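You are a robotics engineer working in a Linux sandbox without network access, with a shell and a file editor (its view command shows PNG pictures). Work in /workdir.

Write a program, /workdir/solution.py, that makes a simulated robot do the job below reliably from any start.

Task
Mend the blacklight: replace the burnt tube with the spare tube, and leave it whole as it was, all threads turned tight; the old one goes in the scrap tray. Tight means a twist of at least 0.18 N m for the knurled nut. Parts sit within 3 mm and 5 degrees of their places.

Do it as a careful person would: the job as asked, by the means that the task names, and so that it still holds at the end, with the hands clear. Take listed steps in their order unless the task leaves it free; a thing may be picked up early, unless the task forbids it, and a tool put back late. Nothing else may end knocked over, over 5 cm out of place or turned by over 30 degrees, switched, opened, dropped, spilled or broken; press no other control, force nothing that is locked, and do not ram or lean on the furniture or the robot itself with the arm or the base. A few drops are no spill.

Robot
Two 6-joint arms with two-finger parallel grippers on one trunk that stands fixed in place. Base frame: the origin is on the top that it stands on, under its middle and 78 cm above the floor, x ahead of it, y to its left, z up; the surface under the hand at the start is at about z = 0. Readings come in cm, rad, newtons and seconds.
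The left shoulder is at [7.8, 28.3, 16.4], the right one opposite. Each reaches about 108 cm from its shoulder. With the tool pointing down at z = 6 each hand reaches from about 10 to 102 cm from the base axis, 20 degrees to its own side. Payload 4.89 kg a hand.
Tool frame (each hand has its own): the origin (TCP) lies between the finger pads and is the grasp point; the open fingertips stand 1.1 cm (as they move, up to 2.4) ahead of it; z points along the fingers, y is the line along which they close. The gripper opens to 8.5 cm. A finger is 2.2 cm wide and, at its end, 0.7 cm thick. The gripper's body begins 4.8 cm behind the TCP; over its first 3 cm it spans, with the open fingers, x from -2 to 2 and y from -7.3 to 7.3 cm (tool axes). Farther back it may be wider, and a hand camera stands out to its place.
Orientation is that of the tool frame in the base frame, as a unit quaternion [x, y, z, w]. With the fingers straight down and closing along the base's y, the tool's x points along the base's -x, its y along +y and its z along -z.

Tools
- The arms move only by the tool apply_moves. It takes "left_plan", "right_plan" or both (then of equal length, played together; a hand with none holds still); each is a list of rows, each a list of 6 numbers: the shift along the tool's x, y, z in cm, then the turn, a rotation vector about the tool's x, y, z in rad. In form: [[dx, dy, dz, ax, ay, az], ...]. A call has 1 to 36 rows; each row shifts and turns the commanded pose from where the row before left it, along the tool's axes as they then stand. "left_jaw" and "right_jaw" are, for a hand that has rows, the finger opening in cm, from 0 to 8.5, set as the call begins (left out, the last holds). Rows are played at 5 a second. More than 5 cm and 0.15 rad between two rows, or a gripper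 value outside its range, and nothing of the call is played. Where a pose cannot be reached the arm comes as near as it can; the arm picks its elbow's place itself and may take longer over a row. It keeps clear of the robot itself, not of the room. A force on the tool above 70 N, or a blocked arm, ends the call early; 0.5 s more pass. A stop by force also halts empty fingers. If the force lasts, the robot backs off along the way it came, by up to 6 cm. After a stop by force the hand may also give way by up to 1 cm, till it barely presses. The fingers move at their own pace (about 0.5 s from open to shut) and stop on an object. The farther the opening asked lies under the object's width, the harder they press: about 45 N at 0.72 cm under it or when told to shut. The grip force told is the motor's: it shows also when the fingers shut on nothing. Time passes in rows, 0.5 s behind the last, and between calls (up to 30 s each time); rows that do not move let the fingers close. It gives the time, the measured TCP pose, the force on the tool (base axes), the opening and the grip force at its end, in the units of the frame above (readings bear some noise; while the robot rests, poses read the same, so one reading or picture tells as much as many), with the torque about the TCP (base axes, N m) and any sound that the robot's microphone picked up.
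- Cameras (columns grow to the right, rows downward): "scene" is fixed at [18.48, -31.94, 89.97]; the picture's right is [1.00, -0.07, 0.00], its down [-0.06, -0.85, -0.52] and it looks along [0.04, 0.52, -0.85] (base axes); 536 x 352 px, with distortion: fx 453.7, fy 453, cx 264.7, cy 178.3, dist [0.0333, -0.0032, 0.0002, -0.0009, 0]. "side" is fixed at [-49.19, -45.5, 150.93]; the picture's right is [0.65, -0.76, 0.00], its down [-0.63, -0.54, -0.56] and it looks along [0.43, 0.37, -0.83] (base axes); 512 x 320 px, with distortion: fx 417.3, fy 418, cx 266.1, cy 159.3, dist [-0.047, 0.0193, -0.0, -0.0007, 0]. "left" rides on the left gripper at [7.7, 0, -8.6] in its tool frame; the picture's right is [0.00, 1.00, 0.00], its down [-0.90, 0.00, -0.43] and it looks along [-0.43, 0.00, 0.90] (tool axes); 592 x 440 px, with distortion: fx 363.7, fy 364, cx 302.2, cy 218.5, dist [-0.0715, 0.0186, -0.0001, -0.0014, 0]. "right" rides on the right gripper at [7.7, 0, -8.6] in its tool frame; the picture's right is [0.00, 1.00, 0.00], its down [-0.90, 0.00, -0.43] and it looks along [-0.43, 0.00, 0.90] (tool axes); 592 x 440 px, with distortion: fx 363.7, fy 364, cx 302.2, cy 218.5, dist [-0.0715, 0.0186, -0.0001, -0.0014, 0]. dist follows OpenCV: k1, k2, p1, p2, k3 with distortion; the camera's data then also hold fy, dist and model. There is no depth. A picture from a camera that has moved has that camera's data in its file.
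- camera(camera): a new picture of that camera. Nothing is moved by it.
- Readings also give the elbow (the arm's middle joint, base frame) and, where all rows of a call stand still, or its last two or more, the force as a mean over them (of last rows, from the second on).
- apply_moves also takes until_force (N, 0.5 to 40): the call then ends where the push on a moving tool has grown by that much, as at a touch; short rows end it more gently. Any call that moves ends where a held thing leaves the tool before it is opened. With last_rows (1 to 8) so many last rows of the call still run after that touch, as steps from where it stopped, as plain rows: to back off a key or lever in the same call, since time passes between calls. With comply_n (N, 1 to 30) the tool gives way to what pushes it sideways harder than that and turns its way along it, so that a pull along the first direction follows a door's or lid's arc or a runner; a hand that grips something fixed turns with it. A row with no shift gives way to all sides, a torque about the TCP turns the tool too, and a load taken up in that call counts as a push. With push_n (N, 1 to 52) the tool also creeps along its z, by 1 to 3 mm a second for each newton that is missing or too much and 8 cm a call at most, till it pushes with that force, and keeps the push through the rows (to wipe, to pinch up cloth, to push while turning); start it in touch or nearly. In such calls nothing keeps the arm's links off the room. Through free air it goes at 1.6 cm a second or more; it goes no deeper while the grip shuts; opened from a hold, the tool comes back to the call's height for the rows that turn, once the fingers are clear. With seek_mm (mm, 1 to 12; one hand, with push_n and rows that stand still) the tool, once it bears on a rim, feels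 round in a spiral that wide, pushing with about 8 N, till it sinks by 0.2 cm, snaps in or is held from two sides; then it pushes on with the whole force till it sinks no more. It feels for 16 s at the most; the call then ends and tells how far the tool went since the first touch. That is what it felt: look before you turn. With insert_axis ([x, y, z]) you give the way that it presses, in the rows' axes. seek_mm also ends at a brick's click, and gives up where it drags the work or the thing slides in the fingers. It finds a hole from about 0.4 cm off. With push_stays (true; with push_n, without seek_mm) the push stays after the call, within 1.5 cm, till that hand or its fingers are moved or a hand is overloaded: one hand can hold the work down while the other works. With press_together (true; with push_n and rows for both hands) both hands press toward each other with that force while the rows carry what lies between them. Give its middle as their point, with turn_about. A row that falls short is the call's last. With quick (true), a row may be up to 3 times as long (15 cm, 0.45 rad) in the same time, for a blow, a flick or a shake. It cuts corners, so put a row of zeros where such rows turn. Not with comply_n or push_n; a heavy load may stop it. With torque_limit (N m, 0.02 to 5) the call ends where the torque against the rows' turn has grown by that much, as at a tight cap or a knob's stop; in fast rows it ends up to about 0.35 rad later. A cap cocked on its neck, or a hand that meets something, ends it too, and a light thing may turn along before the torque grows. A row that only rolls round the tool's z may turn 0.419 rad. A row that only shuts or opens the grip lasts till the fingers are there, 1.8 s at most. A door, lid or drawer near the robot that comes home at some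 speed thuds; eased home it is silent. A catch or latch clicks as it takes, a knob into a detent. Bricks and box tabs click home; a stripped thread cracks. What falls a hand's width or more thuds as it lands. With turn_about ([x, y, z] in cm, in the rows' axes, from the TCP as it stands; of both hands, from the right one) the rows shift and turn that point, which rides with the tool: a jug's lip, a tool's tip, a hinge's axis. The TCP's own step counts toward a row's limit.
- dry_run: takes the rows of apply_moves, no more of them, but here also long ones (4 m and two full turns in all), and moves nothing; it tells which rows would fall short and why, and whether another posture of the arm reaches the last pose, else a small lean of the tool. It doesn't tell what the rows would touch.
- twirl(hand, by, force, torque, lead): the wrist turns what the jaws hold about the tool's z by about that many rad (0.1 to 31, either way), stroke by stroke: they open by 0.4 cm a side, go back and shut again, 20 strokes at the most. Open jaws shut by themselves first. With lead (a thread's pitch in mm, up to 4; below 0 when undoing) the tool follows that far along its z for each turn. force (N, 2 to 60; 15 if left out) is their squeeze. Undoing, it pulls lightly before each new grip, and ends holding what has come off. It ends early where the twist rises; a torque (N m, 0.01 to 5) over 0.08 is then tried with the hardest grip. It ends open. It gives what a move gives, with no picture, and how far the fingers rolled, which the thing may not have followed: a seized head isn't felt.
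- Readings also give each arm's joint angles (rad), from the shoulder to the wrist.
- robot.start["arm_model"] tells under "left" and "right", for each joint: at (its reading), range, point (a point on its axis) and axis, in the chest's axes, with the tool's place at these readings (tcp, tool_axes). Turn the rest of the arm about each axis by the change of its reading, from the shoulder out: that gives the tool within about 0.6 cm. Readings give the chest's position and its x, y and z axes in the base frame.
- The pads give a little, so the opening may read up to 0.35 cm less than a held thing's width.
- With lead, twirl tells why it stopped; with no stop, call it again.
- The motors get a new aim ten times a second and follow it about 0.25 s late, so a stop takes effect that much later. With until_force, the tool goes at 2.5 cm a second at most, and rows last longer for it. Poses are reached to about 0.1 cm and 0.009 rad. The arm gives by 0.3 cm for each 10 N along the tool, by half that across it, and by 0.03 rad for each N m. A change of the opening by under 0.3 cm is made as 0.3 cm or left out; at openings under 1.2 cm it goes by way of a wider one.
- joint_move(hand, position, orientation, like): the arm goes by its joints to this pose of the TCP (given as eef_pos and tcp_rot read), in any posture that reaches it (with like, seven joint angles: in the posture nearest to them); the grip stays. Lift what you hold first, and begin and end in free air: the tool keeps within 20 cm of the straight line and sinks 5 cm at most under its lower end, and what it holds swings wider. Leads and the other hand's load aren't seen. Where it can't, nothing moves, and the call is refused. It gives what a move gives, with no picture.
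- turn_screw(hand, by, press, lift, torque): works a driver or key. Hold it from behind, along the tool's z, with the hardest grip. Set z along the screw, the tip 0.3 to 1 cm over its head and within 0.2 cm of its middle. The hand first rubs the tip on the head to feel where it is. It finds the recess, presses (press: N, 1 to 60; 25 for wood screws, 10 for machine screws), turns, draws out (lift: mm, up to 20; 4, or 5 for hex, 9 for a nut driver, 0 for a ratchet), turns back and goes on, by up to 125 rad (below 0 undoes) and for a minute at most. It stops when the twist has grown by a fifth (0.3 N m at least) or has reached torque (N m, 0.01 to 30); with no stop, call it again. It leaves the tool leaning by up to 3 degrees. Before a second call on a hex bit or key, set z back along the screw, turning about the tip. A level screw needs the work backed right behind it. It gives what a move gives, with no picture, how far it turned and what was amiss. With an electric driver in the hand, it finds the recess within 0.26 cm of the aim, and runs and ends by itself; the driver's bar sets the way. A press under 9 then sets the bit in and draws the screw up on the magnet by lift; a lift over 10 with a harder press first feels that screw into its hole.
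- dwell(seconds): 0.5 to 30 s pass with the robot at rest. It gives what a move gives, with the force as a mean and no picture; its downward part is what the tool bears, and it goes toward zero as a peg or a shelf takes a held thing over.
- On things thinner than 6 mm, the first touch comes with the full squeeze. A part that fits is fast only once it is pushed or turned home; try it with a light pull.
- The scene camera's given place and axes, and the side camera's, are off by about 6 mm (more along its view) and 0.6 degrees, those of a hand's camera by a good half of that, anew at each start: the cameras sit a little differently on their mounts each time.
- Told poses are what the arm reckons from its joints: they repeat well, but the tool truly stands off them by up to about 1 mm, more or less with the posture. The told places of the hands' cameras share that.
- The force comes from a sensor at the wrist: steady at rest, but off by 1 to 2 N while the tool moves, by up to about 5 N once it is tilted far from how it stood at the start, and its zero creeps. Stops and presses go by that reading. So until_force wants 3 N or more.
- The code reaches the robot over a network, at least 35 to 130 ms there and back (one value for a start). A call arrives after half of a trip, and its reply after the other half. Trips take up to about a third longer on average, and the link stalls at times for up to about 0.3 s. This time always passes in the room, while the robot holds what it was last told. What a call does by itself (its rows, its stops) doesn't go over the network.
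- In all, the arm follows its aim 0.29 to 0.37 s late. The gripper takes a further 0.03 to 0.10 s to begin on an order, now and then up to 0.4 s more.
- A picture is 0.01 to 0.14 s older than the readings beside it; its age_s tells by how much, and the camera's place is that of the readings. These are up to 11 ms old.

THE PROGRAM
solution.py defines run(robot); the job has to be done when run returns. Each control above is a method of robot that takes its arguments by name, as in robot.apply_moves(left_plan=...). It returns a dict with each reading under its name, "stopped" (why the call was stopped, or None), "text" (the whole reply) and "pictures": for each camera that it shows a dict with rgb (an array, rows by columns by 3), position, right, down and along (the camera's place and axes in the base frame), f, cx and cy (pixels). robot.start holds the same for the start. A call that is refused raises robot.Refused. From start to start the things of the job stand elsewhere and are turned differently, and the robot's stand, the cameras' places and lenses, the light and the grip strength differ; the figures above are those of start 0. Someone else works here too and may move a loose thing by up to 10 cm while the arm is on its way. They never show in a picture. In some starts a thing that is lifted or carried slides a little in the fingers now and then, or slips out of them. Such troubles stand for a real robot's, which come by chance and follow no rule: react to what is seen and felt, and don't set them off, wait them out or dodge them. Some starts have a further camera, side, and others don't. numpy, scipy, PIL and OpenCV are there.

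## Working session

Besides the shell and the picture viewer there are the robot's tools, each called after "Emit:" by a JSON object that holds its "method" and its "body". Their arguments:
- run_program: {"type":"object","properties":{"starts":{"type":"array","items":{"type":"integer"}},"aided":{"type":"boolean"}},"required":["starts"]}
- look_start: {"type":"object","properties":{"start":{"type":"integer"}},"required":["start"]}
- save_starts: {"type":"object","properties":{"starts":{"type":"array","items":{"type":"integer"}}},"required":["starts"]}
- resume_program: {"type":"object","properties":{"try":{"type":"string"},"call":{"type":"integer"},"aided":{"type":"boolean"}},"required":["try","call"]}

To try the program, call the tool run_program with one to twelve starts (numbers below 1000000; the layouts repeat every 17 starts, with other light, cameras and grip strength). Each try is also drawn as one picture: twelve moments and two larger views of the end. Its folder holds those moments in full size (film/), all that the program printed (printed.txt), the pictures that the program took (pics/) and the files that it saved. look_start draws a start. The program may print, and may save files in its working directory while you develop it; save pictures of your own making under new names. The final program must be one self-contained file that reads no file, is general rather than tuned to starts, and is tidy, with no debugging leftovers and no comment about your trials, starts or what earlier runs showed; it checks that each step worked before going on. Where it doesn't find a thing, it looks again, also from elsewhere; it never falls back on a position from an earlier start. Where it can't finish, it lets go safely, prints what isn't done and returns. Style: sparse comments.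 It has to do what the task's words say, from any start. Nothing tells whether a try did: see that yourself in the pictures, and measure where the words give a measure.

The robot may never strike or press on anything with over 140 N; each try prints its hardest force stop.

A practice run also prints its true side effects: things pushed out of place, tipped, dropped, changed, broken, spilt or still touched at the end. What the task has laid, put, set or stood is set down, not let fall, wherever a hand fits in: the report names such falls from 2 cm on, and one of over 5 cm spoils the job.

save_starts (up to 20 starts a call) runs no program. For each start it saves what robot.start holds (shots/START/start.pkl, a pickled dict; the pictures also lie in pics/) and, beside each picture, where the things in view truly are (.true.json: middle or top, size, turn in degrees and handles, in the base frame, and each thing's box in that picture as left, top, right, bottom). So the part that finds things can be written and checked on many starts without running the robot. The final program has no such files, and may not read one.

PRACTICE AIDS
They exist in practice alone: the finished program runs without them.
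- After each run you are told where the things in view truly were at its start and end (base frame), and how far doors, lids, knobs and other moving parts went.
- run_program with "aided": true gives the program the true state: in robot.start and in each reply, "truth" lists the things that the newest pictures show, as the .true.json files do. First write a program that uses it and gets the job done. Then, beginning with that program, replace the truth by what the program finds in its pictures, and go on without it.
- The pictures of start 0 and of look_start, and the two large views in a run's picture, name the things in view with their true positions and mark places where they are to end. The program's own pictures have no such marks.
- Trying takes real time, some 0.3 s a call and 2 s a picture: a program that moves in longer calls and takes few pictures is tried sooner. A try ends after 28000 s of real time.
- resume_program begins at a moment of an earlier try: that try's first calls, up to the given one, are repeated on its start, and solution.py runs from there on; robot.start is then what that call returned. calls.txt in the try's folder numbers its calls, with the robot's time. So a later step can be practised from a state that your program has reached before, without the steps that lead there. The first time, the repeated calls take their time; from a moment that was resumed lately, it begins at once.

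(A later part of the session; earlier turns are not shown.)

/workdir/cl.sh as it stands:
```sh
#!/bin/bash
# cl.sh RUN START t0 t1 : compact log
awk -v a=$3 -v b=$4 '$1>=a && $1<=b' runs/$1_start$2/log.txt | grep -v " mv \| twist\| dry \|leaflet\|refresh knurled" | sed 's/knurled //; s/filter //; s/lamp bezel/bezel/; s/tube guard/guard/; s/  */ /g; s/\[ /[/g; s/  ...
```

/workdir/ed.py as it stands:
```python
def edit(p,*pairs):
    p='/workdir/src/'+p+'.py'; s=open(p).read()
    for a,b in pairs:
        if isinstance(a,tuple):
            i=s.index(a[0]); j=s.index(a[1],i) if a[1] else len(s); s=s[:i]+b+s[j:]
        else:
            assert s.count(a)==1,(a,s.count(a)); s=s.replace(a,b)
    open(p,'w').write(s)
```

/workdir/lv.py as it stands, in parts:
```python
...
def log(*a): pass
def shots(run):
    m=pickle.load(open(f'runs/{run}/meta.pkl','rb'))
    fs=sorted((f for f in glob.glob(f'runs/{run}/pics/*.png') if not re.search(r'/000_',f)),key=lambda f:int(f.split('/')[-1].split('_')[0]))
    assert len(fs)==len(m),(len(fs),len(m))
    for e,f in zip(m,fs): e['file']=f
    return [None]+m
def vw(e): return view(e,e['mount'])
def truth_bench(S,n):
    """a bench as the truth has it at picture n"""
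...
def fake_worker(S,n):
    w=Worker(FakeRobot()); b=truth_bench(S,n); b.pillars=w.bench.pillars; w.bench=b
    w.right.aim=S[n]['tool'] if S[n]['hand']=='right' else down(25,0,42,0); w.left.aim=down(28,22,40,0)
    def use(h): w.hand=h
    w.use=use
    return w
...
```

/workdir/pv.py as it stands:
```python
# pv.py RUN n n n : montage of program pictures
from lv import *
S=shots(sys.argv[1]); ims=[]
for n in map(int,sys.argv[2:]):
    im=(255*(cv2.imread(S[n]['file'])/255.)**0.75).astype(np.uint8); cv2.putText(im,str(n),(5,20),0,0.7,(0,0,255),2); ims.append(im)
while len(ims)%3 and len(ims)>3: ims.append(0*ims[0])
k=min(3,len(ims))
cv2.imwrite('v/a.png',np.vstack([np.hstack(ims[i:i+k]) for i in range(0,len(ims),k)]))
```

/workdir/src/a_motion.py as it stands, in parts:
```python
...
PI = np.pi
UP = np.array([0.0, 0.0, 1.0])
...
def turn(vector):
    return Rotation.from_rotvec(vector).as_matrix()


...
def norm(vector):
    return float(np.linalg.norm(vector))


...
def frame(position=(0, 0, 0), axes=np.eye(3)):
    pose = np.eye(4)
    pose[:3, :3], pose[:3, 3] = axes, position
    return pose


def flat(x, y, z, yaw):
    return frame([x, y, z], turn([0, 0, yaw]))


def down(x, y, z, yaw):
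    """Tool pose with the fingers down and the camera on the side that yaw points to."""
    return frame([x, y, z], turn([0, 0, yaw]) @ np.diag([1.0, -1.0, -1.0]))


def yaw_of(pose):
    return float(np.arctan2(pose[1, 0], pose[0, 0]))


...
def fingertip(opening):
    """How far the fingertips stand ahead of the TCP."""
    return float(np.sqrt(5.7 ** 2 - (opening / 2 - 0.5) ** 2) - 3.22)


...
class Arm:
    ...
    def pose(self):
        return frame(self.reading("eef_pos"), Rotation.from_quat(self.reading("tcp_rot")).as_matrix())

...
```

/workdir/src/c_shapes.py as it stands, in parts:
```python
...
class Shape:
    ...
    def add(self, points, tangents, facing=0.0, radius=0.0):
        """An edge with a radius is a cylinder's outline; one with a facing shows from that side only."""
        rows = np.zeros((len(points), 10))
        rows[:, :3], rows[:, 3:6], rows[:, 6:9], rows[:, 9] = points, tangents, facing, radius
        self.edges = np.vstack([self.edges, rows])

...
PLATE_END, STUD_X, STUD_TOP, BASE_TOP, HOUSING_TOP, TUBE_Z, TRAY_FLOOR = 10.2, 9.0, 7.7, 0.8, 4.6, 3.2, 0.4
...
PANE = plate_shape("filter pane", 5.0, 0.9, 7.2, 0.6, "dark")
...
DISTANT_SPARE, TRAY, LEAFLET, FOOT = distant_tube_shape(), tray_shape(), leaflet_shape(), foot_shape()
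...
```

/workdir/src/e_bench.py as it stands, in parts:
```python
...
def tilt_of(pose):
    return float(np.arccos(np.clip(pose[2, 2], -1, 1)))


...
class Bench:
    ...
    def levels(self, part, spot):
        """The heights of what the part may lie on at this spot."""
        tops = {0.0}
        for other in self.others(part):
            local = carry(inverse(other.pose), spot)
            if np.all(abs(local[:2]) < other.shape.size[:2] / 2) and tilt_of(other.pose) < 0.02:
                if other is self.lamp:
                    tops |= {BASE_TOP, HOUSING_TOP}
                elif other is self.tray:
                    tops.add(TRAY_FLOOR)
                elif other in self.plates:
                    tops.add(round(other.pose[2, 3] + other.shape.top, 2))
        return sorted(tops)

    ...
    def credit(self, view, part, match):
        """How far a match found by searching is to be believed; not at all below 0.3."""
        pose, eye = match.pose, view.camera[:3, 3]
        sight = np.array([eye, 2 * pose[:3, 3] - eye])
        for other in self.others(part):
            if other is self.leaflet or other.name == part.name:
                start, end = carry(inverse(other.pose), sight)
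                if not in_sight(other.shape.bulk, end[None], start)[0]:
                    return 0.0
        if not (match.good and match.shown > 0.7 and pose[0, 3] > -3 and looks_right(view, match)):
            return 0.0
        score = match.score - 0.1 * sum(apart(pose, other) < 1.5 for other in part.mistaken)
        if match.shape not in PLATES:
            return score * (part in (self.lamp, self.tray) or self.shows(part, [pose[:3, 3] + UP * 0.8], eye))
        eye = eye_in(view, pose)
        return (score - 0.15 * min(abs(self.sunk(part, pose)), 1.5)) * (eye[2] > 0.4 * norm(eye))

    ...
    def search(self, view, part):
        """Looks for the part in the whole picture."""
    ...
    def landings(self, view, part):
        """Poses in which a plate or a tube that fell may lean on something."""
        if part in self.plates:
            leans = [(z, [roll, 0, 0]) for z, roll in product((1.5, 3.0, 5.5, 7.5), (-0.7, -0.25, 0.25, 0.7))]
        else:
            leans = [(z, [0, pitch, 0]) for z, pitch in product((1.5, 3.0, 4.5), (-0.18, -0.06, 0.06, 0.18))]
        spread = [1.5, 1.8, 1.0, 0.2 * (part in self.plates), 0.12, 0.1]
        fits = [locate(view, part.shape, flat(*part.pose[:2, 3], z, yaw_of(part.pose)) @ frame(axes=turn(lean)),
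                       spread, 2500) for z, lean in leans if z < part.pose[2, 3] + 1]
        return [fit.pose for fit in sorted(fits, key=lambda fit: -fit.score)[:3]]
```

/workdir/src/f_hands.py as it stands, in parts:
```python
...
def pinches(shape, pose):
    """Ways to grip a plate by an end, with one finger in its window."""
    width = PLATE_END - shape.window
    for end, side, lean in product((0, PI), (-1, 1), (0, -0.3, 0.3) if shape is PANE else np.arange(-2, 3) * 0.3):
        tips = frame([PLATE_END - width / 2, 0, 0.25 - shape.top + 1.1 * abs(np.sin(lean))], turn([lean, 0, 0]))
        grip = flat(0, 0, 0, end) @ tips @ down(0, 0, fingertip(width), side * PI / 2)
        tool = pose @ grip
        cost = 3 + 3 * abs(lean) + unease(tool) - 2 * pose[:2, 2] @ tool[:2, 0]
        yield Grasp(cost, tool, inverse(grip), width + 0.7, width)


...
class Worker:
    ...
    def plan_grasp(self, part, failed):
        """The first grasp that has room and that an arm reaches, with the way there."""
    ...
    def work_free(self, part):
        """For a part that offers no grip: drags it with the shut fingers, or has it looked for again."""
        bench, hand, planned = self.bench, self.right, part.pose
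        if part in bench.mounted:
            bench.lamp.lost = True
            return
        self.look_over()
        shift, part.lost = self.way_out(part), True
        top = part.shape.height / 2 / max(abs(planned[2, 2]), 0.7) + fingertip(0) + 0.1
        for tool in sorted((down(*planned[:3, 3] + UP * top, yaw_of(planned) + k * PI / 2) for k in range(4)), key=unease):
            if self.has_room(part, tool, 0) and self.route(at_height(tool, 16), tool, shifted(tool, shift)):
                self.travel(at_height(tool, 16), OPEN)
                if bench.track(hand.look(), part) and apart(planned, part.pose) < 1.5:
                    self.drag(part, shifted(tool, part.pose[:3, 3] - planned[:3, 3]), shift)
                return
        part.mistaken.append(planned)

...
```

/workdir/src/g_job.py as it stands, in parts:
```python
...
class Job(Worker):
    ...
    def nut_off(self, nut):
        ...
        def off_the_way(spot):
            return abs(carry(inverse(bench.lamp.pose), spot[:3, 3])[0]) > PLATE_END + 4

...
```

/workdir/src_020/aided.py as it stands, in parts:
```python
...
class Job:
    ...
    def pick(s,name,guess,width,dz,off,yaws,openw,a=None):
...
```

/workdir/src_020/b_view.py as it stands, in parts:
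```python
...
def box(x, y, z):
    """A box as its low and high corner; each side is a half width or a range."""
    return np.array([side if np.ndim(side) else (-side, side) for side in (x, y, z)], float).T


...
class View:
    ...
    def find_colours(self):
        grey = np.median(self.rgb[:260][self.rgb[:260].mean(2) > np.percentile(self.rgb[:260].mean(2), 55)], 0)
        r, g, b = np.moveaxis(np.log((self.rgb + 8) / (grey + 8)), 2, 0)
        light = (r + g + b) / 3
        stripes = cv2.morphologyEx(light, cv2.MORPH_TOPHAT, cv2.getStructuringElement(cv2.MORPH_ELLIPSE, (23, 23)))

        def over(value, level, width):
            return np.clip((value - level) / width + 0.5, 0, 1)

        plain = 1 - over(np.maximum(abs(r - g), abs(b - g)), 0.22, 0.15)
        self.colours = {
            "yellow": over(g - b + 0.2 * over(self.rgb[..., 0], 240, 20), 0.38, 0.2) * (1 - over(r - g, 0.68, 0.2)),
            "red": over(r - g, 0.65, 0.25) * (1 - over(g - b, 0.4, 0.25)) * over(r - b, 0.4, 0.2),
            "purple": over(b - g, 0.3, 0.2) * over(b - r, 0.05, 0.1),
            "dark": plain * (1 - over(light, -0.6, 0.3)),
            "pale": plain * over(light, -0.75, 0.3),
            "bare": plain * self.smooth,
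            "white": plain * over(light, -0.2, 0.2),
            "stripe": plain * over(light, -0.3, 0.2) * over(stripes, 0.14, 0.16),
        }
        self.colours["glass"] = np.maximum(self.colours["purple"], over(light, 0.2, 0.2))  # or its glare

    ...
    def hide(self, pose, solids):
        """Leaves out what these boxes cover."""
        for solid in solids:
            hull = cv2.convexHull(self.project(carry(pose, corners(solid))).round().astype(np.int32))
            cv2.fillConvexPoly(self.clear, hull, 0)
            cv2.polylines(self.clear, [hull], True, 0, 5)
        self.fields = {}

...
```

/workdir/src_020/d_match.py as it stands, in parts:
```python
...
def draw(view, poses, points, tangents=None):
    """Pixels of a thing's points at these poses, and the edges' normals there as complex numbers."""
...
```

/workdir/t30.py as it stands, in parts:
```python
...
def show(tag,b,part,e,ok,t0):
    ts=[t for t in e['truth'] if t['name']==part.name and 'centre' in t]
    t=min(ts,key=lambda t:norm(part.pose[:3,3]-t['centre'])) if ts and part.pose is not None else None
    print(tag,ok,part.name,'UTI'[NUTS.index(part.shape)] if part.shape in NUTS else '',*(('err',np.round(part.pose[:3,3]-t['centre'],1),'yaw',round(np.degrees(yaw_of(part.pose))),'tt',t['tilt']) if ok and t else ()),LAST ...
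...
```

```bash
cd /workdir; awk '$1>=241 && $1<=259' runs/021_start9/log.txt | grep -v " dry " | cut -c1-170; echo; awk '$1>=307 && $1<=345' runs/021_start9/log.txt | grep -v " dry " | cut -c1-170
```

```text
 241.7    mv r [23.13  4.77 25.97] y-0 e[ 0.01  0.02 -0.02] F[ 0.16 -0.48  0.35] T[0.04 0.08 0.  ] o8.52 g0.0  
 241.7 search filter pane #27 ok e0.78 c0.98 s1.00 at [19.8   4.71  1.24] y89.7 t1.0 ERR [ 0.1   0.01 -0.06] -0.3 tt1
 241.7 refresh knurled nut/U #27 ok e0.79 c0.97 s1.00 at [21.09 -9.11  0.8 ] y0.0 t0.0 ERR [ 0.09 -0.01  0.  ] 0.0 tt0
 241.7 refresh knurled nut/U #27 ok e0.79 c0.97 s1.00 at [20.64 20.01  0.8 ] y0.0 t0.0 ERR [0.14 0.01 0.  ] 0.0 tt0
 241.7 refresh lamp bezel #27 ok e0.81 c0.98 s0.54 at [22.54  4.73  0.4 ] y-89.9 t0.0 ERR [ 0.04 -0.07  0.  ] 0.1 tt0
 241.7 grasp filter pane right 3.191 3.700 [-0.   -8.7   2.19]
 250.7    mv r [20.01 13.39 13.95] y180 e[ 0.01  0.   -0.04] F[ 0.48  0.09 -0.21] T[0.05 0.01 0.01] o3.76 g0.0  
 250.7 track filter pane #28 ok e0.85 c0.91 s0.90 at [19.84  4.7   1.26] y89.4 t1.8 ERR [ 0.14 -0.   -0.04] -0.6 tt1
 252.5    mv r [20.05 13.46  6.3 ] y179 e[-0.02 -0.   -0.03] F[ 0.6 -0.4  0.4] T[0.04 0.06 0.01] o3.76 g0.0  
 254.9    mv r [20.01 13.4   3.82] y179 e[ 0.01 -0.03  0.  ] F[ 0.1 -0.4  1.3] T[0.05 0.01 0.01] o3.76 g0.0 STOP stopped in row 8 (right hand): the force on the tool chan
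 256.0    mv r [20.02 13.45  4.07] y179 e[0.02 0.02 0.25] F[-0.12 -0.63  6.14] T[-0.05  0.03  0.  ] o2.76 g0.9  
 257.5    mv r [20.02 13.44  4.08] y179 e[0.   0.   0.03] F[ 0.34 -0.44  0.13] T[0.05 0.01 0.  ] o3.64 g0.0  
 257.5 MISSED filter pane
 259.0    mv r [19.96 13.37 13.72] y180 e[-0.01 -0.   -0.15] F[ 0.1 -0.3 -0.1] T[0.03 0.01 0.  ] o3.64 g0.1  
 259.0 track filter pane #29 ok e0.86 c0.91 s0.87 at [19.81  4.64  1.25] y89.3 t1.9 ERR [ 0.11 -0.06 -0.05] -0.7 tt1
 259.0 grasp filter pane right 3.215 3.700 [-0.    8.7   2.19]

 307.5    mv r [19.7  -3.92 13.75] y-0 e[-0.02 -0.01 -0.13] F[ 0.   0.1 -0.3] T[-0.02 -0.01 -0.01] o3.64 g0.1  
 307.5 track filter pane #37 ok e0.83 c0.98 s0.87 at [19.88  4.72  1.12] y88.8 t2.5 ERR [ 0.08  0.02 -0.18] -0.2 tt1
 307.5 grasp filter pane right 3.984 3.700 [-0.04  8.7   2.51]
 310.2    mv r [17.55 13.23 10.35] y-1 e[-0.02 -0.01 -0.06] F[0.7 0.5 0.4] T[-0.05  0.1  -0.02] o3.64 g0.1  
 310.2 track filter pane #38 ok e0.81 c0.76 s0.72 at [19.98  4.73  1.21] y89.4 t0.7 ERR [ 0.18  0.03 -0.09] 0.4 tt1
 311.9    mv r [18.57 13.41  6.48] y-1 e[ 0.02 -0.02 -0.02] F[0.3 0.3 0.1] T[-0.03  0.02 -0.01] o3.64 g0.1  
 314.2    mv r [19.3  13.48  4.09] y-1 e[0.03 0.05 0.01] F[0.4 0.3 0.6] T[-0.03  0.    0.01] o3.68 g0.1 STOP stopped in row 8 (right hand): the force on the tool changed 
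 315.1    mv r [19.27 13.47  4.15] y-1 e[0.   0.   0.01] F[ 0.23 -0.11  2.2 ] T[ 0.09 -0.03  0.01] o3.0 g17.7  
 316.4    mv r [19.23 13.4   7.35] y-1 e[-0.02 -0.03 -0.04] F[ 0.2  0.7 -1.3] T[ 0.   -0.01 -0.03] o3.0 g18.0  
 316.4 hold filter pane #39 ok e0.74 c0.91 s0.41 at [19.96  4.74  4.46] y89.7 t3.1 ERR [ 0.16 -0.06 -0.04] -0.3 tt1 rel [-0.06  8.7   3.01]
 316.4 LAY HANDY filter pane
 318.1    mv r [21.59 13.38  7.38] y-1 e[-0.02 -0.02  0.01] F[ 0.2  0.5 -1. ] T[ 0.03  0.01 -0.03] o3.0 g17.8  
 318.1 hold filter pane #40 ok e0.87 c0.94 s0.41 at [22.51  4.71  4.47] y89.9 t2.3 ERR [ 0.11  0.01 -0.03] -0.1 tt2 rel [-0.05  8.7   3.  ]
 319.7    mv r [21.56 13.4   5.27] y-0 e[ 0.05 -0.02  0.  ] F[ 0.4  0.5 -1.1] T[ 0.05  0.02 -0.02] o3.0 g17.7  
 321.5    mv r [21.59 13.43  4.13] y-0 e[0.08 0.01 0.  ] F[ 0.5  0.5 -0.9] T[ 0.07  0.   -0.01] o3.0 g18.5 STOP stopped in row 6 (right hand): the force on the tool chang
 322.6    mv r [21.47 13.43  4.13] y-0 e[-0.  0.  0.] F[ 0.42  0.42 -0.49] T[-0.04 -0.01 -0.02] o3.8 g0.1  
 324.5    mv r [20.43 13.41 14.01] y-0 e[ 0.03 -0.01  0.  ] F[ 0.2  0.8 -0.6] T[-0.09 -0.04 -0.04] o3.8 g0.0  
 324.5 track filter pane #41 BAD e0.82 c0.71 s0.97 at [22.68  4.79  1.25] y-89.9 t0.0 ERR [ 0.18 -0.01 -0.05] 0.1 tt0
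 324.5 STEP take the tube guard off
 327.9    mv r [22.09  4.9  39.97] y0 e[-0.01 -0.01 -0.01] F[ 0.14 -0.73  0.16] T[0.03 0.06 0.  ] o8.48 g0.0  
 327.9 leaflet leaflet #42 ok e0.70 c0.77 s0.99 at [37.42  7.54  0.  ] y-92.6 t0.0 ERR [  0.02   0.14 -13.3 ] 0.4 tt0
 327.9 track filter pane #42 ok e0.88 c0.98 s1.00 at [22.61  4.81  1.25] y-89.8 t0.0 ERR [ 0.11  0.01 -0.05] 0.2 tt0
 327.9 grasp tube guard right 0.000 6.600 [-3.   -0.    1.85]
 331.7    mv r [13.2   2.   13.98] y-90 e[ 0.03  0.01 -0.01] F[ 0.37  0.7  -0.35] T[-0.05  0.03  0.02] o6.6 g0.0  
 331.7 lamp blacklight #43 ok e0.97 c0.75 s1.00 at [13.15  4.98  0.  ] y-90.1 t0.0 ERR [ 0.15 -0.02  0.  ] -0.1 tt0
 333.4    mv r [13.15  1.98  9.85] y-90 e[ 0. -0.  0.] F[ 0.7  0.1 -0.2] T[-0.02  0.09  0.  ] o6.6 g0.1  
 335.7    mv r [13.16  1.99  6.8 ] y-90 e[ 0.01  0.   -0.04] F[ 0.2 -0.3  0.3] T[0.04 0.02 0.02] o6.6 g0.0  
 337.0    mv r [13.14  1.98  6.82] y-90 e[-0.01 -0.01 -0.01] F[ 0.32 -0.02  0.42] T[-0.01  0.07  0.02] o5.6 g16.4  
 338.1    mv r [13.13  1.97  7.59] y-90 e[-0.02 -0.01 -0.04] F[ 0.2  0.3 -0.8] T[-0.06  0.02  0.  ] o5.6 g17.0  
 339.4    mv r [13.15  1.98 10.93] y-90 e[ 0. -0. -0.] F[ 0.4 -0.1 -0.7] T[ 0.    0.05 -0.01] o5.6 g16.6  
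 339.4 hold tube guard #44 ok e0.69 c0.98 s0.58 at [13.21  4.95  9.09] y-90.1 t0.2 ERR [ 0.11 -0.05 -0.01] -0.1 tt0 rel [-2.96 -0.06  1.85]
 339.4 LAY HANDY tube guard
 341.9    mv r [22.54  1.84 10.91] y-90 e[-0.02  0.   -0.02] F[0.1 0.1 0. ] T[-0.03  0.    0.  ] o5.6 g17.0  
 341.9 hold tube guard #45 ok e0.70 c0.98 s0.58 at [22.63  4.78  9.09] y-90.1 t0.1 ERR [ 0.13 -0.02 -0.01] -0.1 tt0 rel [-2.94 -0.07  1.86]
 343.9    mv r [22.63  1.89  5.06] y-90 e[ 0.05  0.02 -0.07] F[ 0.1 -0.3  0.5] T[0.03 0.   0.02] o5.6 g16.8  
```

```bash
cd /workdir; python3 - <<'E'
from lv import *
S=shots('021_start2')
for n in (85,86,87): print(n,S[n]['tool'][:3,3],[t for t in S[n]['truth'] if t['name']=='tube guard'])
E
python3 pv.py 021_start2 85 86 87 88
```

```text
85 [18.76  4.98 25.97] [{'name': 'tube guard', 'centre': [20.3, 4.9, 7.4], 'size': [20.4, 5.6, 0.8], 'yaw': -93.0, 'tilt': 90, 'foot_top_z': [4.6, 10.2]}]
86 [16.95  5.02 26.02] [{'name': 'tube guard', 'centre': [20.3, 4.9, 7.4], 'size': [20.4, 5.6, 0.8], 'yaw': -93.0, 'tilt': 90, 'foot_top_z': [4.6, 10.2]}]
87 [18.87  4.95 32.96] [{'name': 'tube guard', 'centre': [20.3, 4.9, 7.4], 'size': [20.4, 5.6, 0.8], 'yaw': -93.0, 'tilt': 90, 'foot_top_z': [4.6, 10.2]}]
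```

View /workdir/v/a.png

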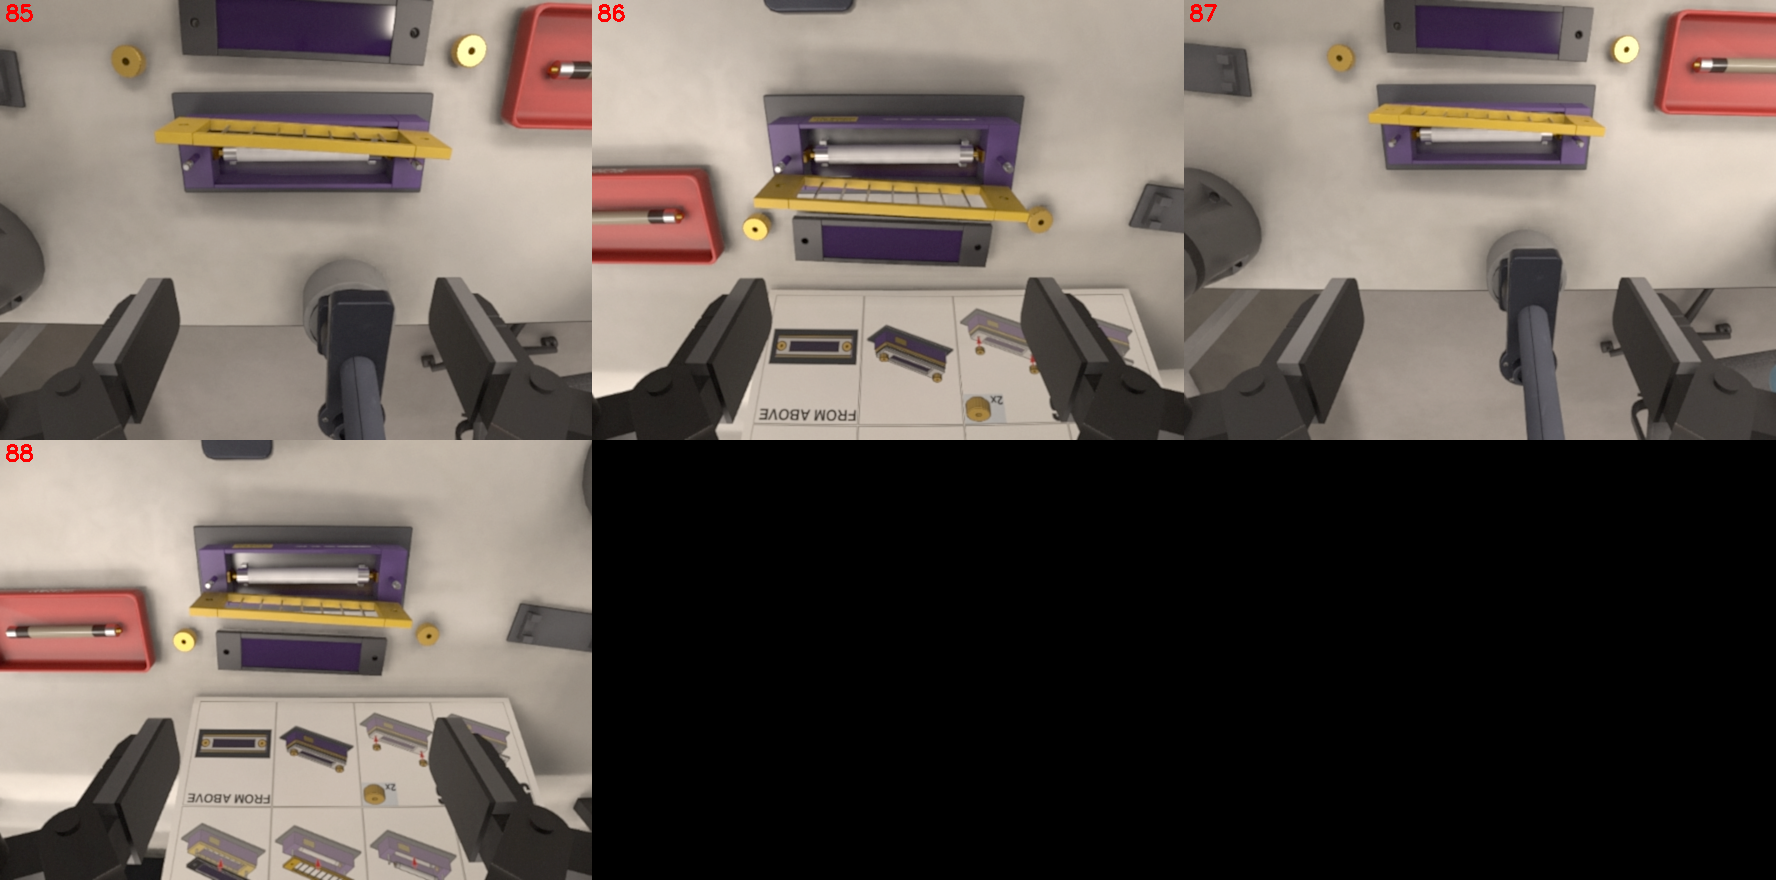

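```bash
cd /workdir; ./cl.sh 021 15 0 745 | grep -n "nut\|STEP\|FUZZ\|SLIP" | tail -32 | cut -c1-118; python3 pv.py 021_start15 101 103 128
```

```text
31: 248.9 STEP take the guard off
39: 273.7 STEP put the burnt tube in the scrap tray
44: 294.0 FUZZ DROP burnt tube [22.97 -30.6 9.63] 21.330 29.930
45: 298.9 SLIP
58: 348.6 STEP fit the spare tube
67: 377.6 FUZZ DROP spare tube [8.14 7.66 9.66] 7.834 27.958
68: 381.9 SLIP
80: 408.7 STEP put the guard back
92: 431.1 STEP put the pane back
104: 452.7 STEP put the bezel back
108: 462.1 FUZZ DROP bezel [18.29 -9.97 9.11] 9.052 9.397
109: 466.0 SLIP
138: 592.9 STEP screw a nut on tight
139: 592.9 grasp nut right 0.000 3.700 [0. -0. 1.87]
140: 596.0 track nut/U #90 ok e0.86 at [26.17 4.41 0.8] y0.0 t0.0 ERR [-0.03 0.01 0.] 0.0 tt0
141: 604.4 hold nut/U #91 ok e0.68 at [26.13 4.42 4.86] y-90.0 t0.1 ERR [-0.07 0.12 -0.04] -0.0 tt0 rel [-0.03 0.06 
142: 607.5 hold nut/U #92 ok e0.58 at [17.89 -0.88 9.17] y41.7 t0.0 ERR [-0.01 0.02 -0.03] -0.0 tt1 rel [-0.02 -0.01
144: 610.4 hold nut/U #93 ok e0.62 at [17.94 -0.94 9.15] y41.7 t0.1 ERR [-0.06 0.06 -0.05] -0.0 tt1 rel [-0.01 -0.03
147: 673.8 seated? nut/U #94 ok e0.80 at [17.88 -0.93 7.97] y-90.1 t0.0 ERR [-0.02 0.07 0.07] -0.0 tt0 rel [0.01 -0.
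148: 673.8 STEP screw a nut on tight
149: 673.8 grasp nut right 0.000 3.700 [0. -0. 1.87]
150: 677.6 track nut/U #95 ok e0.83 at [33.44 -40.26 0.8] y0.0 t0.0 ERR [0.04 0.04 0.] 0.0 tt0
151: 686.2 hold nut/U #96 ok e0.67 at [33.37 -40.27 4.78] y-90.0 t0.1 ERR [-0.03 0.03 -0.02] -0.0 tt0 rel [0.01 0.08
152: 686.2 FUZZ DROP nut [24.93 -28.65 9.5] 14.466 26.496
153: 696.1 SLIP
154: 699.5 search nut/U #97 ok e0.62 at [25.6 -28.78 1.2] y0.0 t0.0 ERR [0.6 -0.18 -2.2] -0.0 tt0
158: 699.5 grasp nut right 1.241 3.700 [0.48 -0. 2.34]
159: 711.2 track nut/T #98 BAD e0.35 at [24.96 -28.53 2.44] y137.4 t43.0 ERR [-0.04 0.07 -0.96] 0.0 tt0
160: 717.2 search nut/U #99 ok e0.67 at [25.6 -28.58 1.2] y0.0 t0.0 ERR [0.6 0.02 -2.2] -0.0 tt0
164: 717.2 NO GRASP nut
165: 739.8 search nut/U #101 ok e0.66 at [25.62 -28.58 1.2] y0.0 t0.0 ERR [0.62 0.02 -2.2] -0.0 tt0
169: 739.8 NO GRASP nut
```

View /workdir/v/a.png

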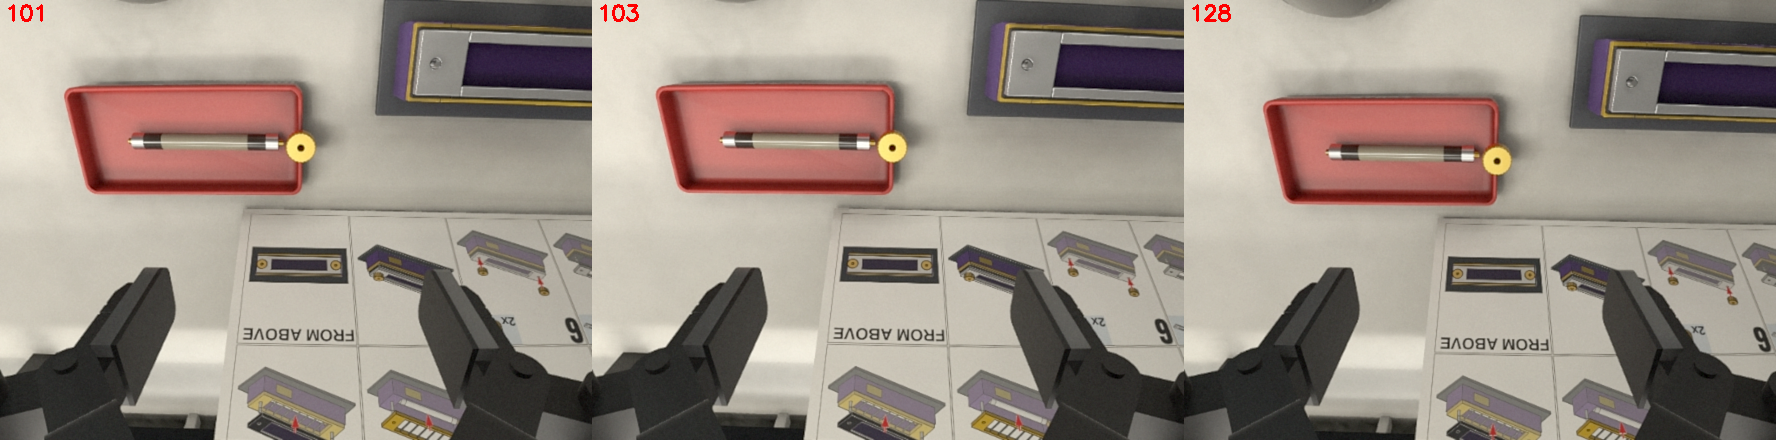

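```bash
cd /workdir; ./cl.sh 021 15 0 200 | grep "nut\|tray" | cut -c1-110 | tail -12; grep -h "scrap tray #" runs/019_start*/log.txt runs/02[01]_start*/log.txt | python3 -c "
import sys,re,numpy as np
v=[]
for l in sys.stdin:
    m=re.search(r'#\d+ (\S+) e(\S+) c(\S+) s(\S+)',l); v.append((float(m[2]),float(m[3]),m[1]=='ok'))
v=np.array(v); print(len(v),np.percentile(v[:,0],[0,5,50]),np.percentile(v[:,1],[0,5,10,50]),v[v[:,2]==0][:,:2].round(2).tolist()[:40])
"; ./cl.sh 021 12 106 260 | cut -c1-110 | head -24
```

```text
 40.2 search scrap tray #8 ok e0.66 at [25.03 -38.46 1.3] y90.0 t0.0
 40.2 STEP take a nut off
 105.9 hold nut/U #11 ok e0.63 at [17.95 -18.96 9.61] y17.7 t0.3 ERR [-0.05 0.04 0.01] -0.0 tt0 rel [-0.06 -0.
 114.7 hold nut/U #12 ok e0.74 at [33.28 -40.43 4.78] y-90.1 t0.1 ERR [-0.02 -0.03 0.08] -0.0 tt0 rel [-0.07 0
 121.5 track nut/U #13 ok e0.81 at [33.39 -40.28 0.8] y0.0 t0.0 ERR [-0.01 0.02 0.] 0.0 tt0
 121.5 STEP take a nut off
 187.8 hold nut/U #16 ok e0.62 at [17.99 -0.95 9.52] y41.6 t0.1 ERR [-0.01 0.05 -0.08] -0.0 tt0 rel [-0.03 -0.
 191.0 hold nut/U #17 ok e0.68 at [26.1 4.45 9.54] y-90.0 t0.0 ERR [-0. 0.05 0.04] -0.0 tt0 rel [-0.08 0.05 1.
 198.4 track nut/U #18 ok e0.89 at [26.18 4.42 0.8] y0.0 t0.0 ERR [-0.02 0.02 0.] 0.0 tt0
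159 [0.52 0.57 0.72] [0.42 0.46 0.47 0.95] [[0.73, 0.6], [0.55, 0.47], [0.61, 0.46], [0.62, 0.47], [0.62, 0.46], [0.57, 0.45], [0.62, 0.46], [0.64, 0.42], [0.57, 0.45], [0.6, 0.46], [0.63, 0.46], [0.59, 0.45], [0.62, 0.45], [0.53, 0.51], [0.59, 0.46], [0.62, 0.47], [0.6, 0.46], [0.57, 0.47], [0.55, 0.49], [0.54, 0.46], [0.58, 0.46], [0.57, 0.46], [0.52, 0.5]]
 106.8 hold nut/U #11 ok e0.66 at [18.01 -9.11 9.5] y33.6 t0.3 ERR [0.01 -0.01 0.] -0.0 tt0 rel [-0.04 0.03 1.
 106.8 FUZZ DROP nut [19.53 -9.67 9.51] 1.672 16.605
 111.8 SLIP
   (search failed x4)
 186.9 search nut/U #16 ok e0.75 at [19.03 -10.27 6.2] y0.0 t0.0 ERR [-0.57 -0.57 -1.7] -0.0 tt0
 186.9 NO GRASP nut
 212.6 search nut/U #18 ok e0.75 at [19.56 -9.81 7.9] y0.0 t0.0 ERR [-0.04 -0.11 -0.] -0.0 tt0
 212.6 grasp nut right 0.000 3.700 [0. -0. 1.87]
 245.8 track nut/U #19 ok e0.69 at [19.55 -9.79 7.9] y0.0 t0.0 ERR [-0.05 -0.09 -0.] -0.0 tt0
 258.6 hold nut/U #20 ok e0.70 at [19.52 -10.09 9.39] y-90.0 t1.4 ERR [0.02 -0.19 0.19] 0.0 tt2 rel [0.3 0.02 
```

```bash
cd /workdir; ./cl.sh 021 12 794 870 | cut -c1-112; echo; ./cl.sh 021 6 386 425 | cut -c1-112;  ./cl.sh 021 6 480 510 | cut -c1-112; echo; ./cl.sh 021 8 520 560 | cut -c1-112
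```

```text
 794.9 hold guard #96 ok e0.73 at [27.82 -0.06 4.35] y-90.2 t0.1 ERR [0.02 -0.06 -0.05] -0.2 tt0 rel [-2.92 -0.0
 794.9 FUZZ DROP guard [18.54 -0.36 9.1] 9.236 9.611
 799.7 SLIP
 802.3 search guard #97 ok e0.87 at [22.83 -0.26 2.51] y-89.2 t57.5 ERR [-0.07 -0.06 -0.09] -0.2 tt124
 802.3 refresh pane #97 ok e0.84 at [27.77 0.02 1.25] y-90.2 t0.0 ERR [-0.03 -0.08 -0.05] -0.2 tt0
 802.3 grasp guard right 4.306 3.300 [-0.27 -8.9 2.81]
 810.7 track guard #98 ok e0.67 at [22.41 -0.3 2.3] y-88.1 t58.0 ERR [-0.49 -0.1 -0.3] 0.9 tt124
 817.7 SLIP
 820.1 search guard #99 ok e0.75 at [23.1 -0.59 2.39] y-89.9 t51.8 ERR [-0.1 -0.19 0.09] -0.9 tt132
 820.1 refresh pane #99 ok e0.89 at [27.81 0.01 1.25] y-89.9 t0.0 ERR [0.01 -0.09 -0.05] 0.1 tt0
 820.1 grasp guard right 3.901 3.300 [-0.05 -8.9 2.59]
 828.4 track guard #100 BAD e0.63 at [23.14 -0.49 2.32] y-89.5 t51.0 ERR [-0.06 -0.09 0.02] -0.5 tt132
 831.1 search guard #101 ok e0.73 at [23.06 -0.56 2.4] y-89.9 t53.3 ERR [-0.14 -0.16 0.1] -0.9 tt132
 831.1 refresh pane #101 ok e0.91 at [27.82 0. 1.25] y-89.9 t0.0 ERR [0.02 -0.1 -0.05] 0.1 tt0
 831.1 grasp guard right 4.241 3.300 [-0.27 -8.9 2.81]
 836.5 track guard #102 BAD e0.71 at [22.83 -0.49 2.07] y-90.3 t54.0 ERR [-0.37 -0.09 -0.23] -1.3 tt132
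 843.2 hold guard #103 ok e0.65 at [23.1 -0.68 6.92] y-89.6 t52.7 ERR [-0.1 -0.08 -0.08] -0.6 tt132 rel [-0.1 -8
 843.2 LAY HANDY guard
 846.2 hold guard #104 ok e0.68 at [27.93 0.06 4.71] y-89.9 t0.9 ERR [0.03 -0.14 -0.09] 0.1 tt176 rel [0.01 -8.8
 852.5 track guard #105 ok e0.81 at [27.84 -0.06 2.1] y-90.1 t0.0 ERR [0.04 -0.16 0.] -0.1 tt180
 852.5 grasp guard right 0.000 6.600 [-3. -0. 1.85]
 857.4 track guard #106 ok e0.77 at [27.78 -0.01 2.1] y-90.0 t0.0 ERR [-0.02 -0.11 0.] -0.0 tt180
 864.2 hold guard #107 ok e0.76 at [27.76 -0.02 4.47] y-89.9 t0.5 ERR [-0.04 -0.12 0.07] 0.1 tt180 rel [-2.98 -0
 866.2 hold guard #108 ok e0.71 at [18.2 -0.41 8.98] y-89.4 t0.2 ERR [0. -0.11 -0.02] -0.4 tt179 rel [-2.95 -0.0
 866.2 lamp blacklight #108 ok e0.79 at [18.17 -0.35 0.] y-89.2 t0.0 ERR [-0.03 -0.05 0.] -0.2 tt0
 867.9 hold guard #109 ok e0.71 at [18.13 -0.31 8.88] y-89.4 t0.2 ERR [0.03 -0.11 -0.02] -0.4 tt179 rel [-2.99 0
 867.9 lamp blacklight #109 ok e0.78 at [18.15 -0.38 0.] y-89.2 t0.0 ERR [-0.05 -0.08 0.] -0.2 tt0
 869.6 hold guard #110 ok e0.73 at [18.12 -0.45 8.76] y-89.0 t0.2 ERR [0.02 -0.05 -0.04] 0.0 tt180 rel [-2.93 0.
 869.6 lamp blacklight #110 ok e0.82 at [18.19 -0.36 0.] y-89.2 t0.0 ERR [-0.01 -0.06 0.] -0.2 tt0

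 386.3 SLIP
 388.9 search guard #47 ok e0.71 at [17.86 14.82 2.41] y-89.7 t56.0 ERR [-0.24 0.02 0.11] 0.3 tt48
 388.9 refresh pane #47 ok e0.92 at [22.52 14.97 1.25] y-89.9 t0.0 ERR [-0.08 -0.03 -0.05] 0.1 tt0
 388.9 grasp guard right 4.279 3.300 [-0.27 -8.9 2.81]
 397.4 track guard #48 BAD e0.61 at [17.82 14.74 2.58] y-89.1 t54.8 ERR [-0.28 -0.06 0.28] 0.9 tt48
 399.9 search guard #49 ok e0.71 at [17.86 14.74 2.51] y-90.0 t55.2 ERR [-0.24 -0.06 0.21] -0.0 tt48
 399.9 refresh pane #49 ok e0.91 at [22.53 14.98 1.25] y-89.9 t0.0 ERR [-0.07 -0.02 -0.05] 0.1 tt0
 399.9 grasp guard right 4.267 3.300 [-0.27 -8.9 2.81]
 405.0 track guard #50 BAD e0.61 at [17.38 14.66 2.02] y-90.0 t55.3 ERR [-0.72 -0.14 -0.28] -0.0 tt48
 407.5 search guard #51 ok e0.70 at [17.84 14.73 2.57] y-90.1 t55.7 ERR [-0.26 -0.07 0.27] -0.1 tt48
 407.5 refresh pane #51 ok e0.91 at [22.5 14.97 1.25] y-89.8 t0.0 ERR [-0.1 -0.03 -0.05] 0.2 tt0
 407.5 grasp guard right 6.495 3.300 [0.27 8.9 2.81]
 416.9 track guard #52 ok e0.65 at [17.86 14.76 2.63] y-89.8 t52.9 ERR [-0.24 -0.04 0.33] 0.2 tt48
 423.6 hold guard #53 ok e0.68 at [17.9 14.7 6.44] y-89.5 t49.8 ERR [-0.1 -0.1 0.14] 0.5 tt49 rel [0.18 8.83 2.9
 423.6 LAY HANDY guard
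 484.7 grasp spare tube left 0.487 3.400 [0. -0. 2.24]
 494.3 track spare tube #62 ok e0.65 at [25.86 51.05 0.8] y92.5 t0.0 ERR [0.16 0.05 0.] 0.5 tt0
 500.6 MISSED spare tube
 502.0 track spare tube #63 BAD e0.10 at [24.42 50.94 0.8] y94.6 t0.0 ERR [-9.38 2.84 0.] -15.4 tt40
 506.3 search spare tube #64 ok e0.97 at [33.87 48.16 0.79] y110.1 t0.0 ERR [0.07 0.06 -0.01] 0.1 tt40
 506.3 grasp spare tube left 0.035 3.400 [0. -0. 1.92]

 521.2 SLIP
 523.8 search guard #57 ok e0.84 at [27.35 14.68 2.1] y90.2 t0.0 ERR [-0.05 -0.02 0.] 0.2 tt0
 523.8 refresh pane #57 BAD e0.36 at [25.12 14.81 1.25] y-87.8 t0.0 ERR [-2.18 -0.09 -0.05] 3.2 tt0
 523.8 grasp guard right 0.000 6.600 [-3. -0. 1.85]
 531.8 track guard #58 ok e0.83 at [27.36 14.7 2.1] y90.2 t0.0 ERR [-0.04 0. 0.] 0.2 tt0
 538.5 hold guard #59 ok e0.65 at [27.39 14.68 4.31] y-89.8 t0.3 ERR [-0.01 -0.02 -0.09] 0.2 tt0 rel [-2.98 0. 1
 541.2 hold guard #60 ok e0.66 at [17.95 14.87 9.18] y-90.1 t0.4 ERR [-0.05 -0.03 -0.02] -0.1 tt0 rel [-2.99 0.0
 541.2 lamp blacklight #60 ok e0.90 at [17.95 14.85 0.] y-90.1 t0.0 ERR [-0.05 -0.05 0.] -0.1 tt0
 543.4 hold guard #61 ok e0.67 at [17.97 14.77 8.93] y-90.1 t0.5 ERR [-0.03 -0.03 0.13] -0.1 tt0 rel [-2.92 -0.0
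 543.4 lamp blacklight #61 ok e0.91 at [17.96 14.87 0.] y-90.0 t0.0 ERR [-0.04 -0.03 0.] -0.0 tt0
 545.7 hold guard #62 ok e0.66 at [17.93 14.9 8.73] y-89.9 t0.3 ERR [0.03 -0.1 0.03] 0.1 tt1 rel [-2.96 0.02 1.8
 545.7 lamp blacklight #62 ok e0.91 at [17.96 14.85 0.] y-90.0 t0.0 ERR [-0.04 -0.05 0.] -0.0 tt0
 548.4 hold guard #63 ok e0.66 at [17.93 14.91 7.28] y-89.8 t0.1 ERR [-0.07 -0.09 0.08] 0.2 tt1 rel [-2.97 0.01 
 550.4 hold guard #64 ok e0.75 at [17.94 14.91 6.99] y-89.8 t1.0 ERR [-0.06 -0.09 -0.01] 0.2 tt1 rel [-2.97 0.01
 550.4 CAUGHT guard
 553.4 hold guard #65 ok e0.71 at [17.78 14.88 9.12] y-90.3 t0.3 ERR [-0.02 -0.12 0.02] -0.3 tt1 rel [-2.97 0.05
 553.4 lamp blacklight #65 ok e0.81 at [17.93 14.82 0.] y-90.0 t0.0 ERR [-0.07 -0.08 0.] 0.0 tt0
 555.0 hold guard #66 ok e0.72 at [17.8 14.91 8.75] y-89.8 t0.3 ERR [-0.1 -0.09 -0.05] 0.2 tt0 rel [-3.04 0.06 1
 555.0 lamp blacklight #66 ok e0.87 at [17.93 14.87 0.] y-90.0 t0.0 ERR [-0.07 -0.03 0.] 0.0 tt0
 557.1 hold guard #67 ok e0.70 at [17.86 14.86 7.38] y-89.9 t0.4 ERR [-0.04 -0.04 -0.02] 0.1 tt0 rel [-2.99 0.01
```

```bash
cd /workdir; cat > t42.py <<'E'
from lv import *
# tray colours over many pictures
rows=[]
for run in sorted(glob.glob('runs/019_start*'))+sorted(glob.glob('runs/02[01]_start*')):
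    S=shots(run[5:]); k=0
    for e in S[1:]:
        t=[t for t in e['truth'] if t['name']=='scrap tray']
        if not t or e['hand']!='right' or e['opening']<8 or k>=2: continue
        v=vw(e); pose=flat(*t[0]['centre'],np.radians(t[0]['yaw']))
        grey = np.median(v.rgb[:260][v.rgb[:260].mean(2) > np.percentile(v.rgb[:260].mean(2), 55)], 0)
        L=np.log((v.rgb+8)/(grey+8)); px=draw(v,pose,TRAY.spots['red']); ok=v.pick(v.clear,px)>0
        if ok.mean()<0.8: continue
        k+=1
        r,g,b=(v.pick(L[...,i],px)[ok] for i in range(3))
        other=(L[...,0]-L[...,1]>0.3)&(L[...,1]-L[...,2]<0.25)&(v.clear>0); v.hide(pose,[box(11.5,6,1.5)]); other&=v.clear>0
        rows.append((run[5:],np.percentile(r-g,[15,50]).round(2),np.percentile(g-b,[50,90]).round(2),round(other.mean(),3)))
for r in sorted(rows,key=lambda r:r[1][0])[:10]: print(*r)
print('max g-b',max(r[2][1] for r in rows),'other',sorted(r[3] for r in rows)[-8:],len(rows))
E
python3 t42.py; cat t30.py | head -30
```

```text
020_start16 [0.57 0.61] [-0.01 -0.  ] 0.004
020_start12 [0.6  0.71] [-0.    0.07] 0.016
021_start12 [0.61 0.72] [-0.01  0.06] 0.016
020_start0 [0.63 0.68] [-0.01  0.01] 0.015
021_start0 [0.63 0.67] [-0.    0.03] 0.015
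021_start8 [0.63 0.79] [0.01 0.02] 0.004
019_start11 [0.64 0.77] [-0.    0.05] 0.008
019_start8 [0.65 0.8 ] [0.01 0.02] 0.004
019_start3 [0.66 0.75] [-0.    0.05] 0.006
019_start4 [0.66 0.78] [0.   0.07] 0.006
max g-b 0.09 other [np.float64(0.012), np.float64(0.012), np.float64(0.012), np.float64(0.015), np.float64(0.015), np.float64(0.016), np.float64(0.016), np.float64(0.019)] 61
from lv import *
import time
def show(tag,b,part,e,ok,t0):
    ts=[t for t in e['truth'] if t['name']==part.name and 'centre' in t]
    t=min(ts,key=lambda t:norm(part.pose[:3,3]-t['centre'])) if ts and part.pose is not None else None
    print(tag,ok,part.name,'UTI'[NUTS.index(part.shape)] if part.shape in NUTS else '',*(('err',np.round(part.pose[:3,3]-t['centre'],1),'yaw',round(np.degrees(yaw_of(part.pose))),'tt',t['tilt']) if ok and t else ()),LAST[0],round(time.time()-t0,1))
LAST=['']
def log(tag,m=None,*a): LAST[0]=f'e{m.edges:.2f} c{m.colour:.2f} sc{m.score:.2f}' if m else ''
import lv; 
for k,f in vars(Bench).items():
    if callable(f): f.__globals__['log']=log
if __name__=='__main__':
  for run,ns,near in (('016_start13',(18,19,20,21,24),(19.5,3.8,1.3)),('016_start7',(13,16),(12.8,-25.2,.8)),('015_start8',(12,13),(21,1.9,1))):
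    S=shots(run)
    for n in ns:
        b=truth_bench(S,n); v=vw(S[n]); nut=min(b.nuts,key=lambda p:norm(p.pose[:3,3]-near)); true=nut.pose
        nut.lost=True; nut.pose=shifted(true,[-3,2,8]); t0=time.time()
        ok=b.search(v,nut); show(f'{run} {n} search',b,nut,S[n],ok,t0)
        if ok: t0=time.time(); show('      track',b,nut,S[n],b.track(v,nut),t0)
  S=shots('016_start16')
  for n in (37,38,39):
    b=truth_bench(S,n); v=vw(S[n]); p=b.burnt; p.lost=True; p.pose=flat(14.35,-4.32,9.56,-PI/2); t0=time.time()
    ok=b.search(v,p); show(f'{n} search',b,p,S[n],ok,t0)
    if ok: print(p.pose[2],[(round(g.cost,1),g.opening,g.hold[:3,3]) for g in grasps(p.shape,p.pose) if all(b.clearance(carry(g.tool,tool_points(g.opening)-UP*k),p)>.05 for k in (0,2,4))][:3])
```

```bash
cd /workdir; python3 - <<'E'
from ed import edit
edit('b_view',('''"red": over(r - g, 0.65, 0.25) * (1 - over(g - b, 0.4, 0.25)) * over(r - b, 0.4, 0.2),''','''"red": over(r - g, 0.45, 0.2) * (1 - over(g - b, 0.3, 0.2)) * over(r - b, 0.3, 0.2),'''))
edit('f_hands',
(('''    for end, side, lean in product((0, PI), (-1, 1), (0, -0.3''','''        grip = flat(0, 0, 0, end)'''),'''    floor, leans = (0.1, [0.3, 0.6, 0.9]) if shape is PANE else (0.25 - shape.top, [0, 0.3, 0.6, 0.9])
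    for end, side, lean in product((0, PI), (-1, 1), {*leans, *np.negative(leans)}):
        tips = frame([PLATE_END - width / 2, 0, floor + 1.1 * abs(np.sin(lean))], turn([lean, 0, 0]))
'''),
('''"""Ways to grip a plate by an end, with one finger in its window."""''','''"""Ways to grip a plate by an end, with one finger in its window; only a finger's corner holds in the pane's."""'''),
('''        top = part.shape.height / 2 / max(abs(planned[2, 2]), 0.7) + fingertip(0) + 0.1
        for tool in sorted((down(*planned[:3, 3] + UP * top, yaw_of(planned) + k * PI / 2) for k in range(4)), key=unease):
''','''        top = min(part.shape.height / (abs(planned[2, 2]) + 0.01), part.shape.width) / 2
        for yaw in yaw_of(planned) + np.array([1, 3, 0, 2]) * PI / 2:
            tool = down(*planned[:3, 3] + UP * (top + fingertip(0) + 0.1), yaw)
'''))
edit('e_bench',
("product((1.5, 3.0, 5.5, 7.5), (-0.7, -0.25, 0.25, 0.7))]","product((1.5, 3, 5.5, 7.5), (-1.4, -0.8, -0.25, 0.25, 0.8, 1.4))]"),
("(eye[2] > 0.4 * norm(eye))","(eye[2] > 0.25 * norm(eye))"),
("                    tops.add(TRAY_FLOOR)","                    tops |= {TRAY_FLOOR, TRAY.height}"),
("if np.all(abs(local[:2]) < other.shape.size[:2] / 2) and tilt_of","if np.all(abs(local[:2]) < other.shape.size[:2] / 2 + 0.5) and tilt_of"))
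edit('g_job',("> PLATE_END + 4","> PLATE_END + 3.2"))
E
cat > t43.py <<'E'
from t30 import *
S=shots('021_start2')
for n in (85,86,87,88,89,90,91,92):
    b=truth_bench(S,n); v=vw(S[n]); p=b.plates[0]; p.lost=True; p.pose=flat(18,4.9,9.1,-PI/2); t0=time.time()
    for q in b.nuts: b.mounted.discard(q)
    ok=b.search(v,p); show(f'{n} search',b,p,S[n],ok,t0)
    if ok:
        print('   tilt',np.degrees(tilt_of(p.pose)).round(),p.pose[:3,2].round(2))
        w=fake_worker(S,n); b.pillars=w.bench.pillars; w.bench=b; g,_=w.plan_grasp(p,[]); print('   ',g and (round(g.cost,1),g.tool[:3,2].round(2),g.tool[:3,0].round(2),g.hold[:3,3].round(1)))
S=shots('021_start15')
for n in (97,99,101,103,128):
    b=truth_bench(S,n); v=vw(S[n]); p=min(b.nuts,key=lambda p:p.pose[1,3]); p.lost=True; p.pose=flat(24,-27,9.5,0); t0=time.time()
    ok=b.search(v,p); show(f'{n} search',b,p,S[n],ok,t0); show('  tray',b,b.tray,S[n],b.search(v,b.tray),t0)
E
python3 t43.py
```

```text
85 search False tube guard   4.3
86 search False tube guard   4.1
87 search False tube guard   4.2
88 search False tube guard   4.3
89 search False tube guard   4.6
90 search False tube guard   4.8
91 search True tube guard  err [-0.2  0.  -0.5] yaw -93 tt 90 e0.61 c0.82 sc0.46 5.3
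   tilt 89.0 [ 1.   -0.06  0.01]Traceback (most recent call last):
  File "/workdir/t43.py", line 9, in <module>
    w=fake_worker(S,n); b.pillars=w.bench.pillars; w.bench=b; g,_=w.plan_grasp(p,[]); print('   ',g and (round(g.cost,1),g.tool[:3,2].round(2),g.tool[:3,0].round(2),g.hold[:3,3].round(1)))
                                                                  ~~~~~~~~~~~~^^^^^^
  File "f_hands", line 258, in plan_grasp
  File "f_hands", line 185, in route
  File "a_motion", line 235, in can_go
NameError: name 'log_dry' is not defined
```

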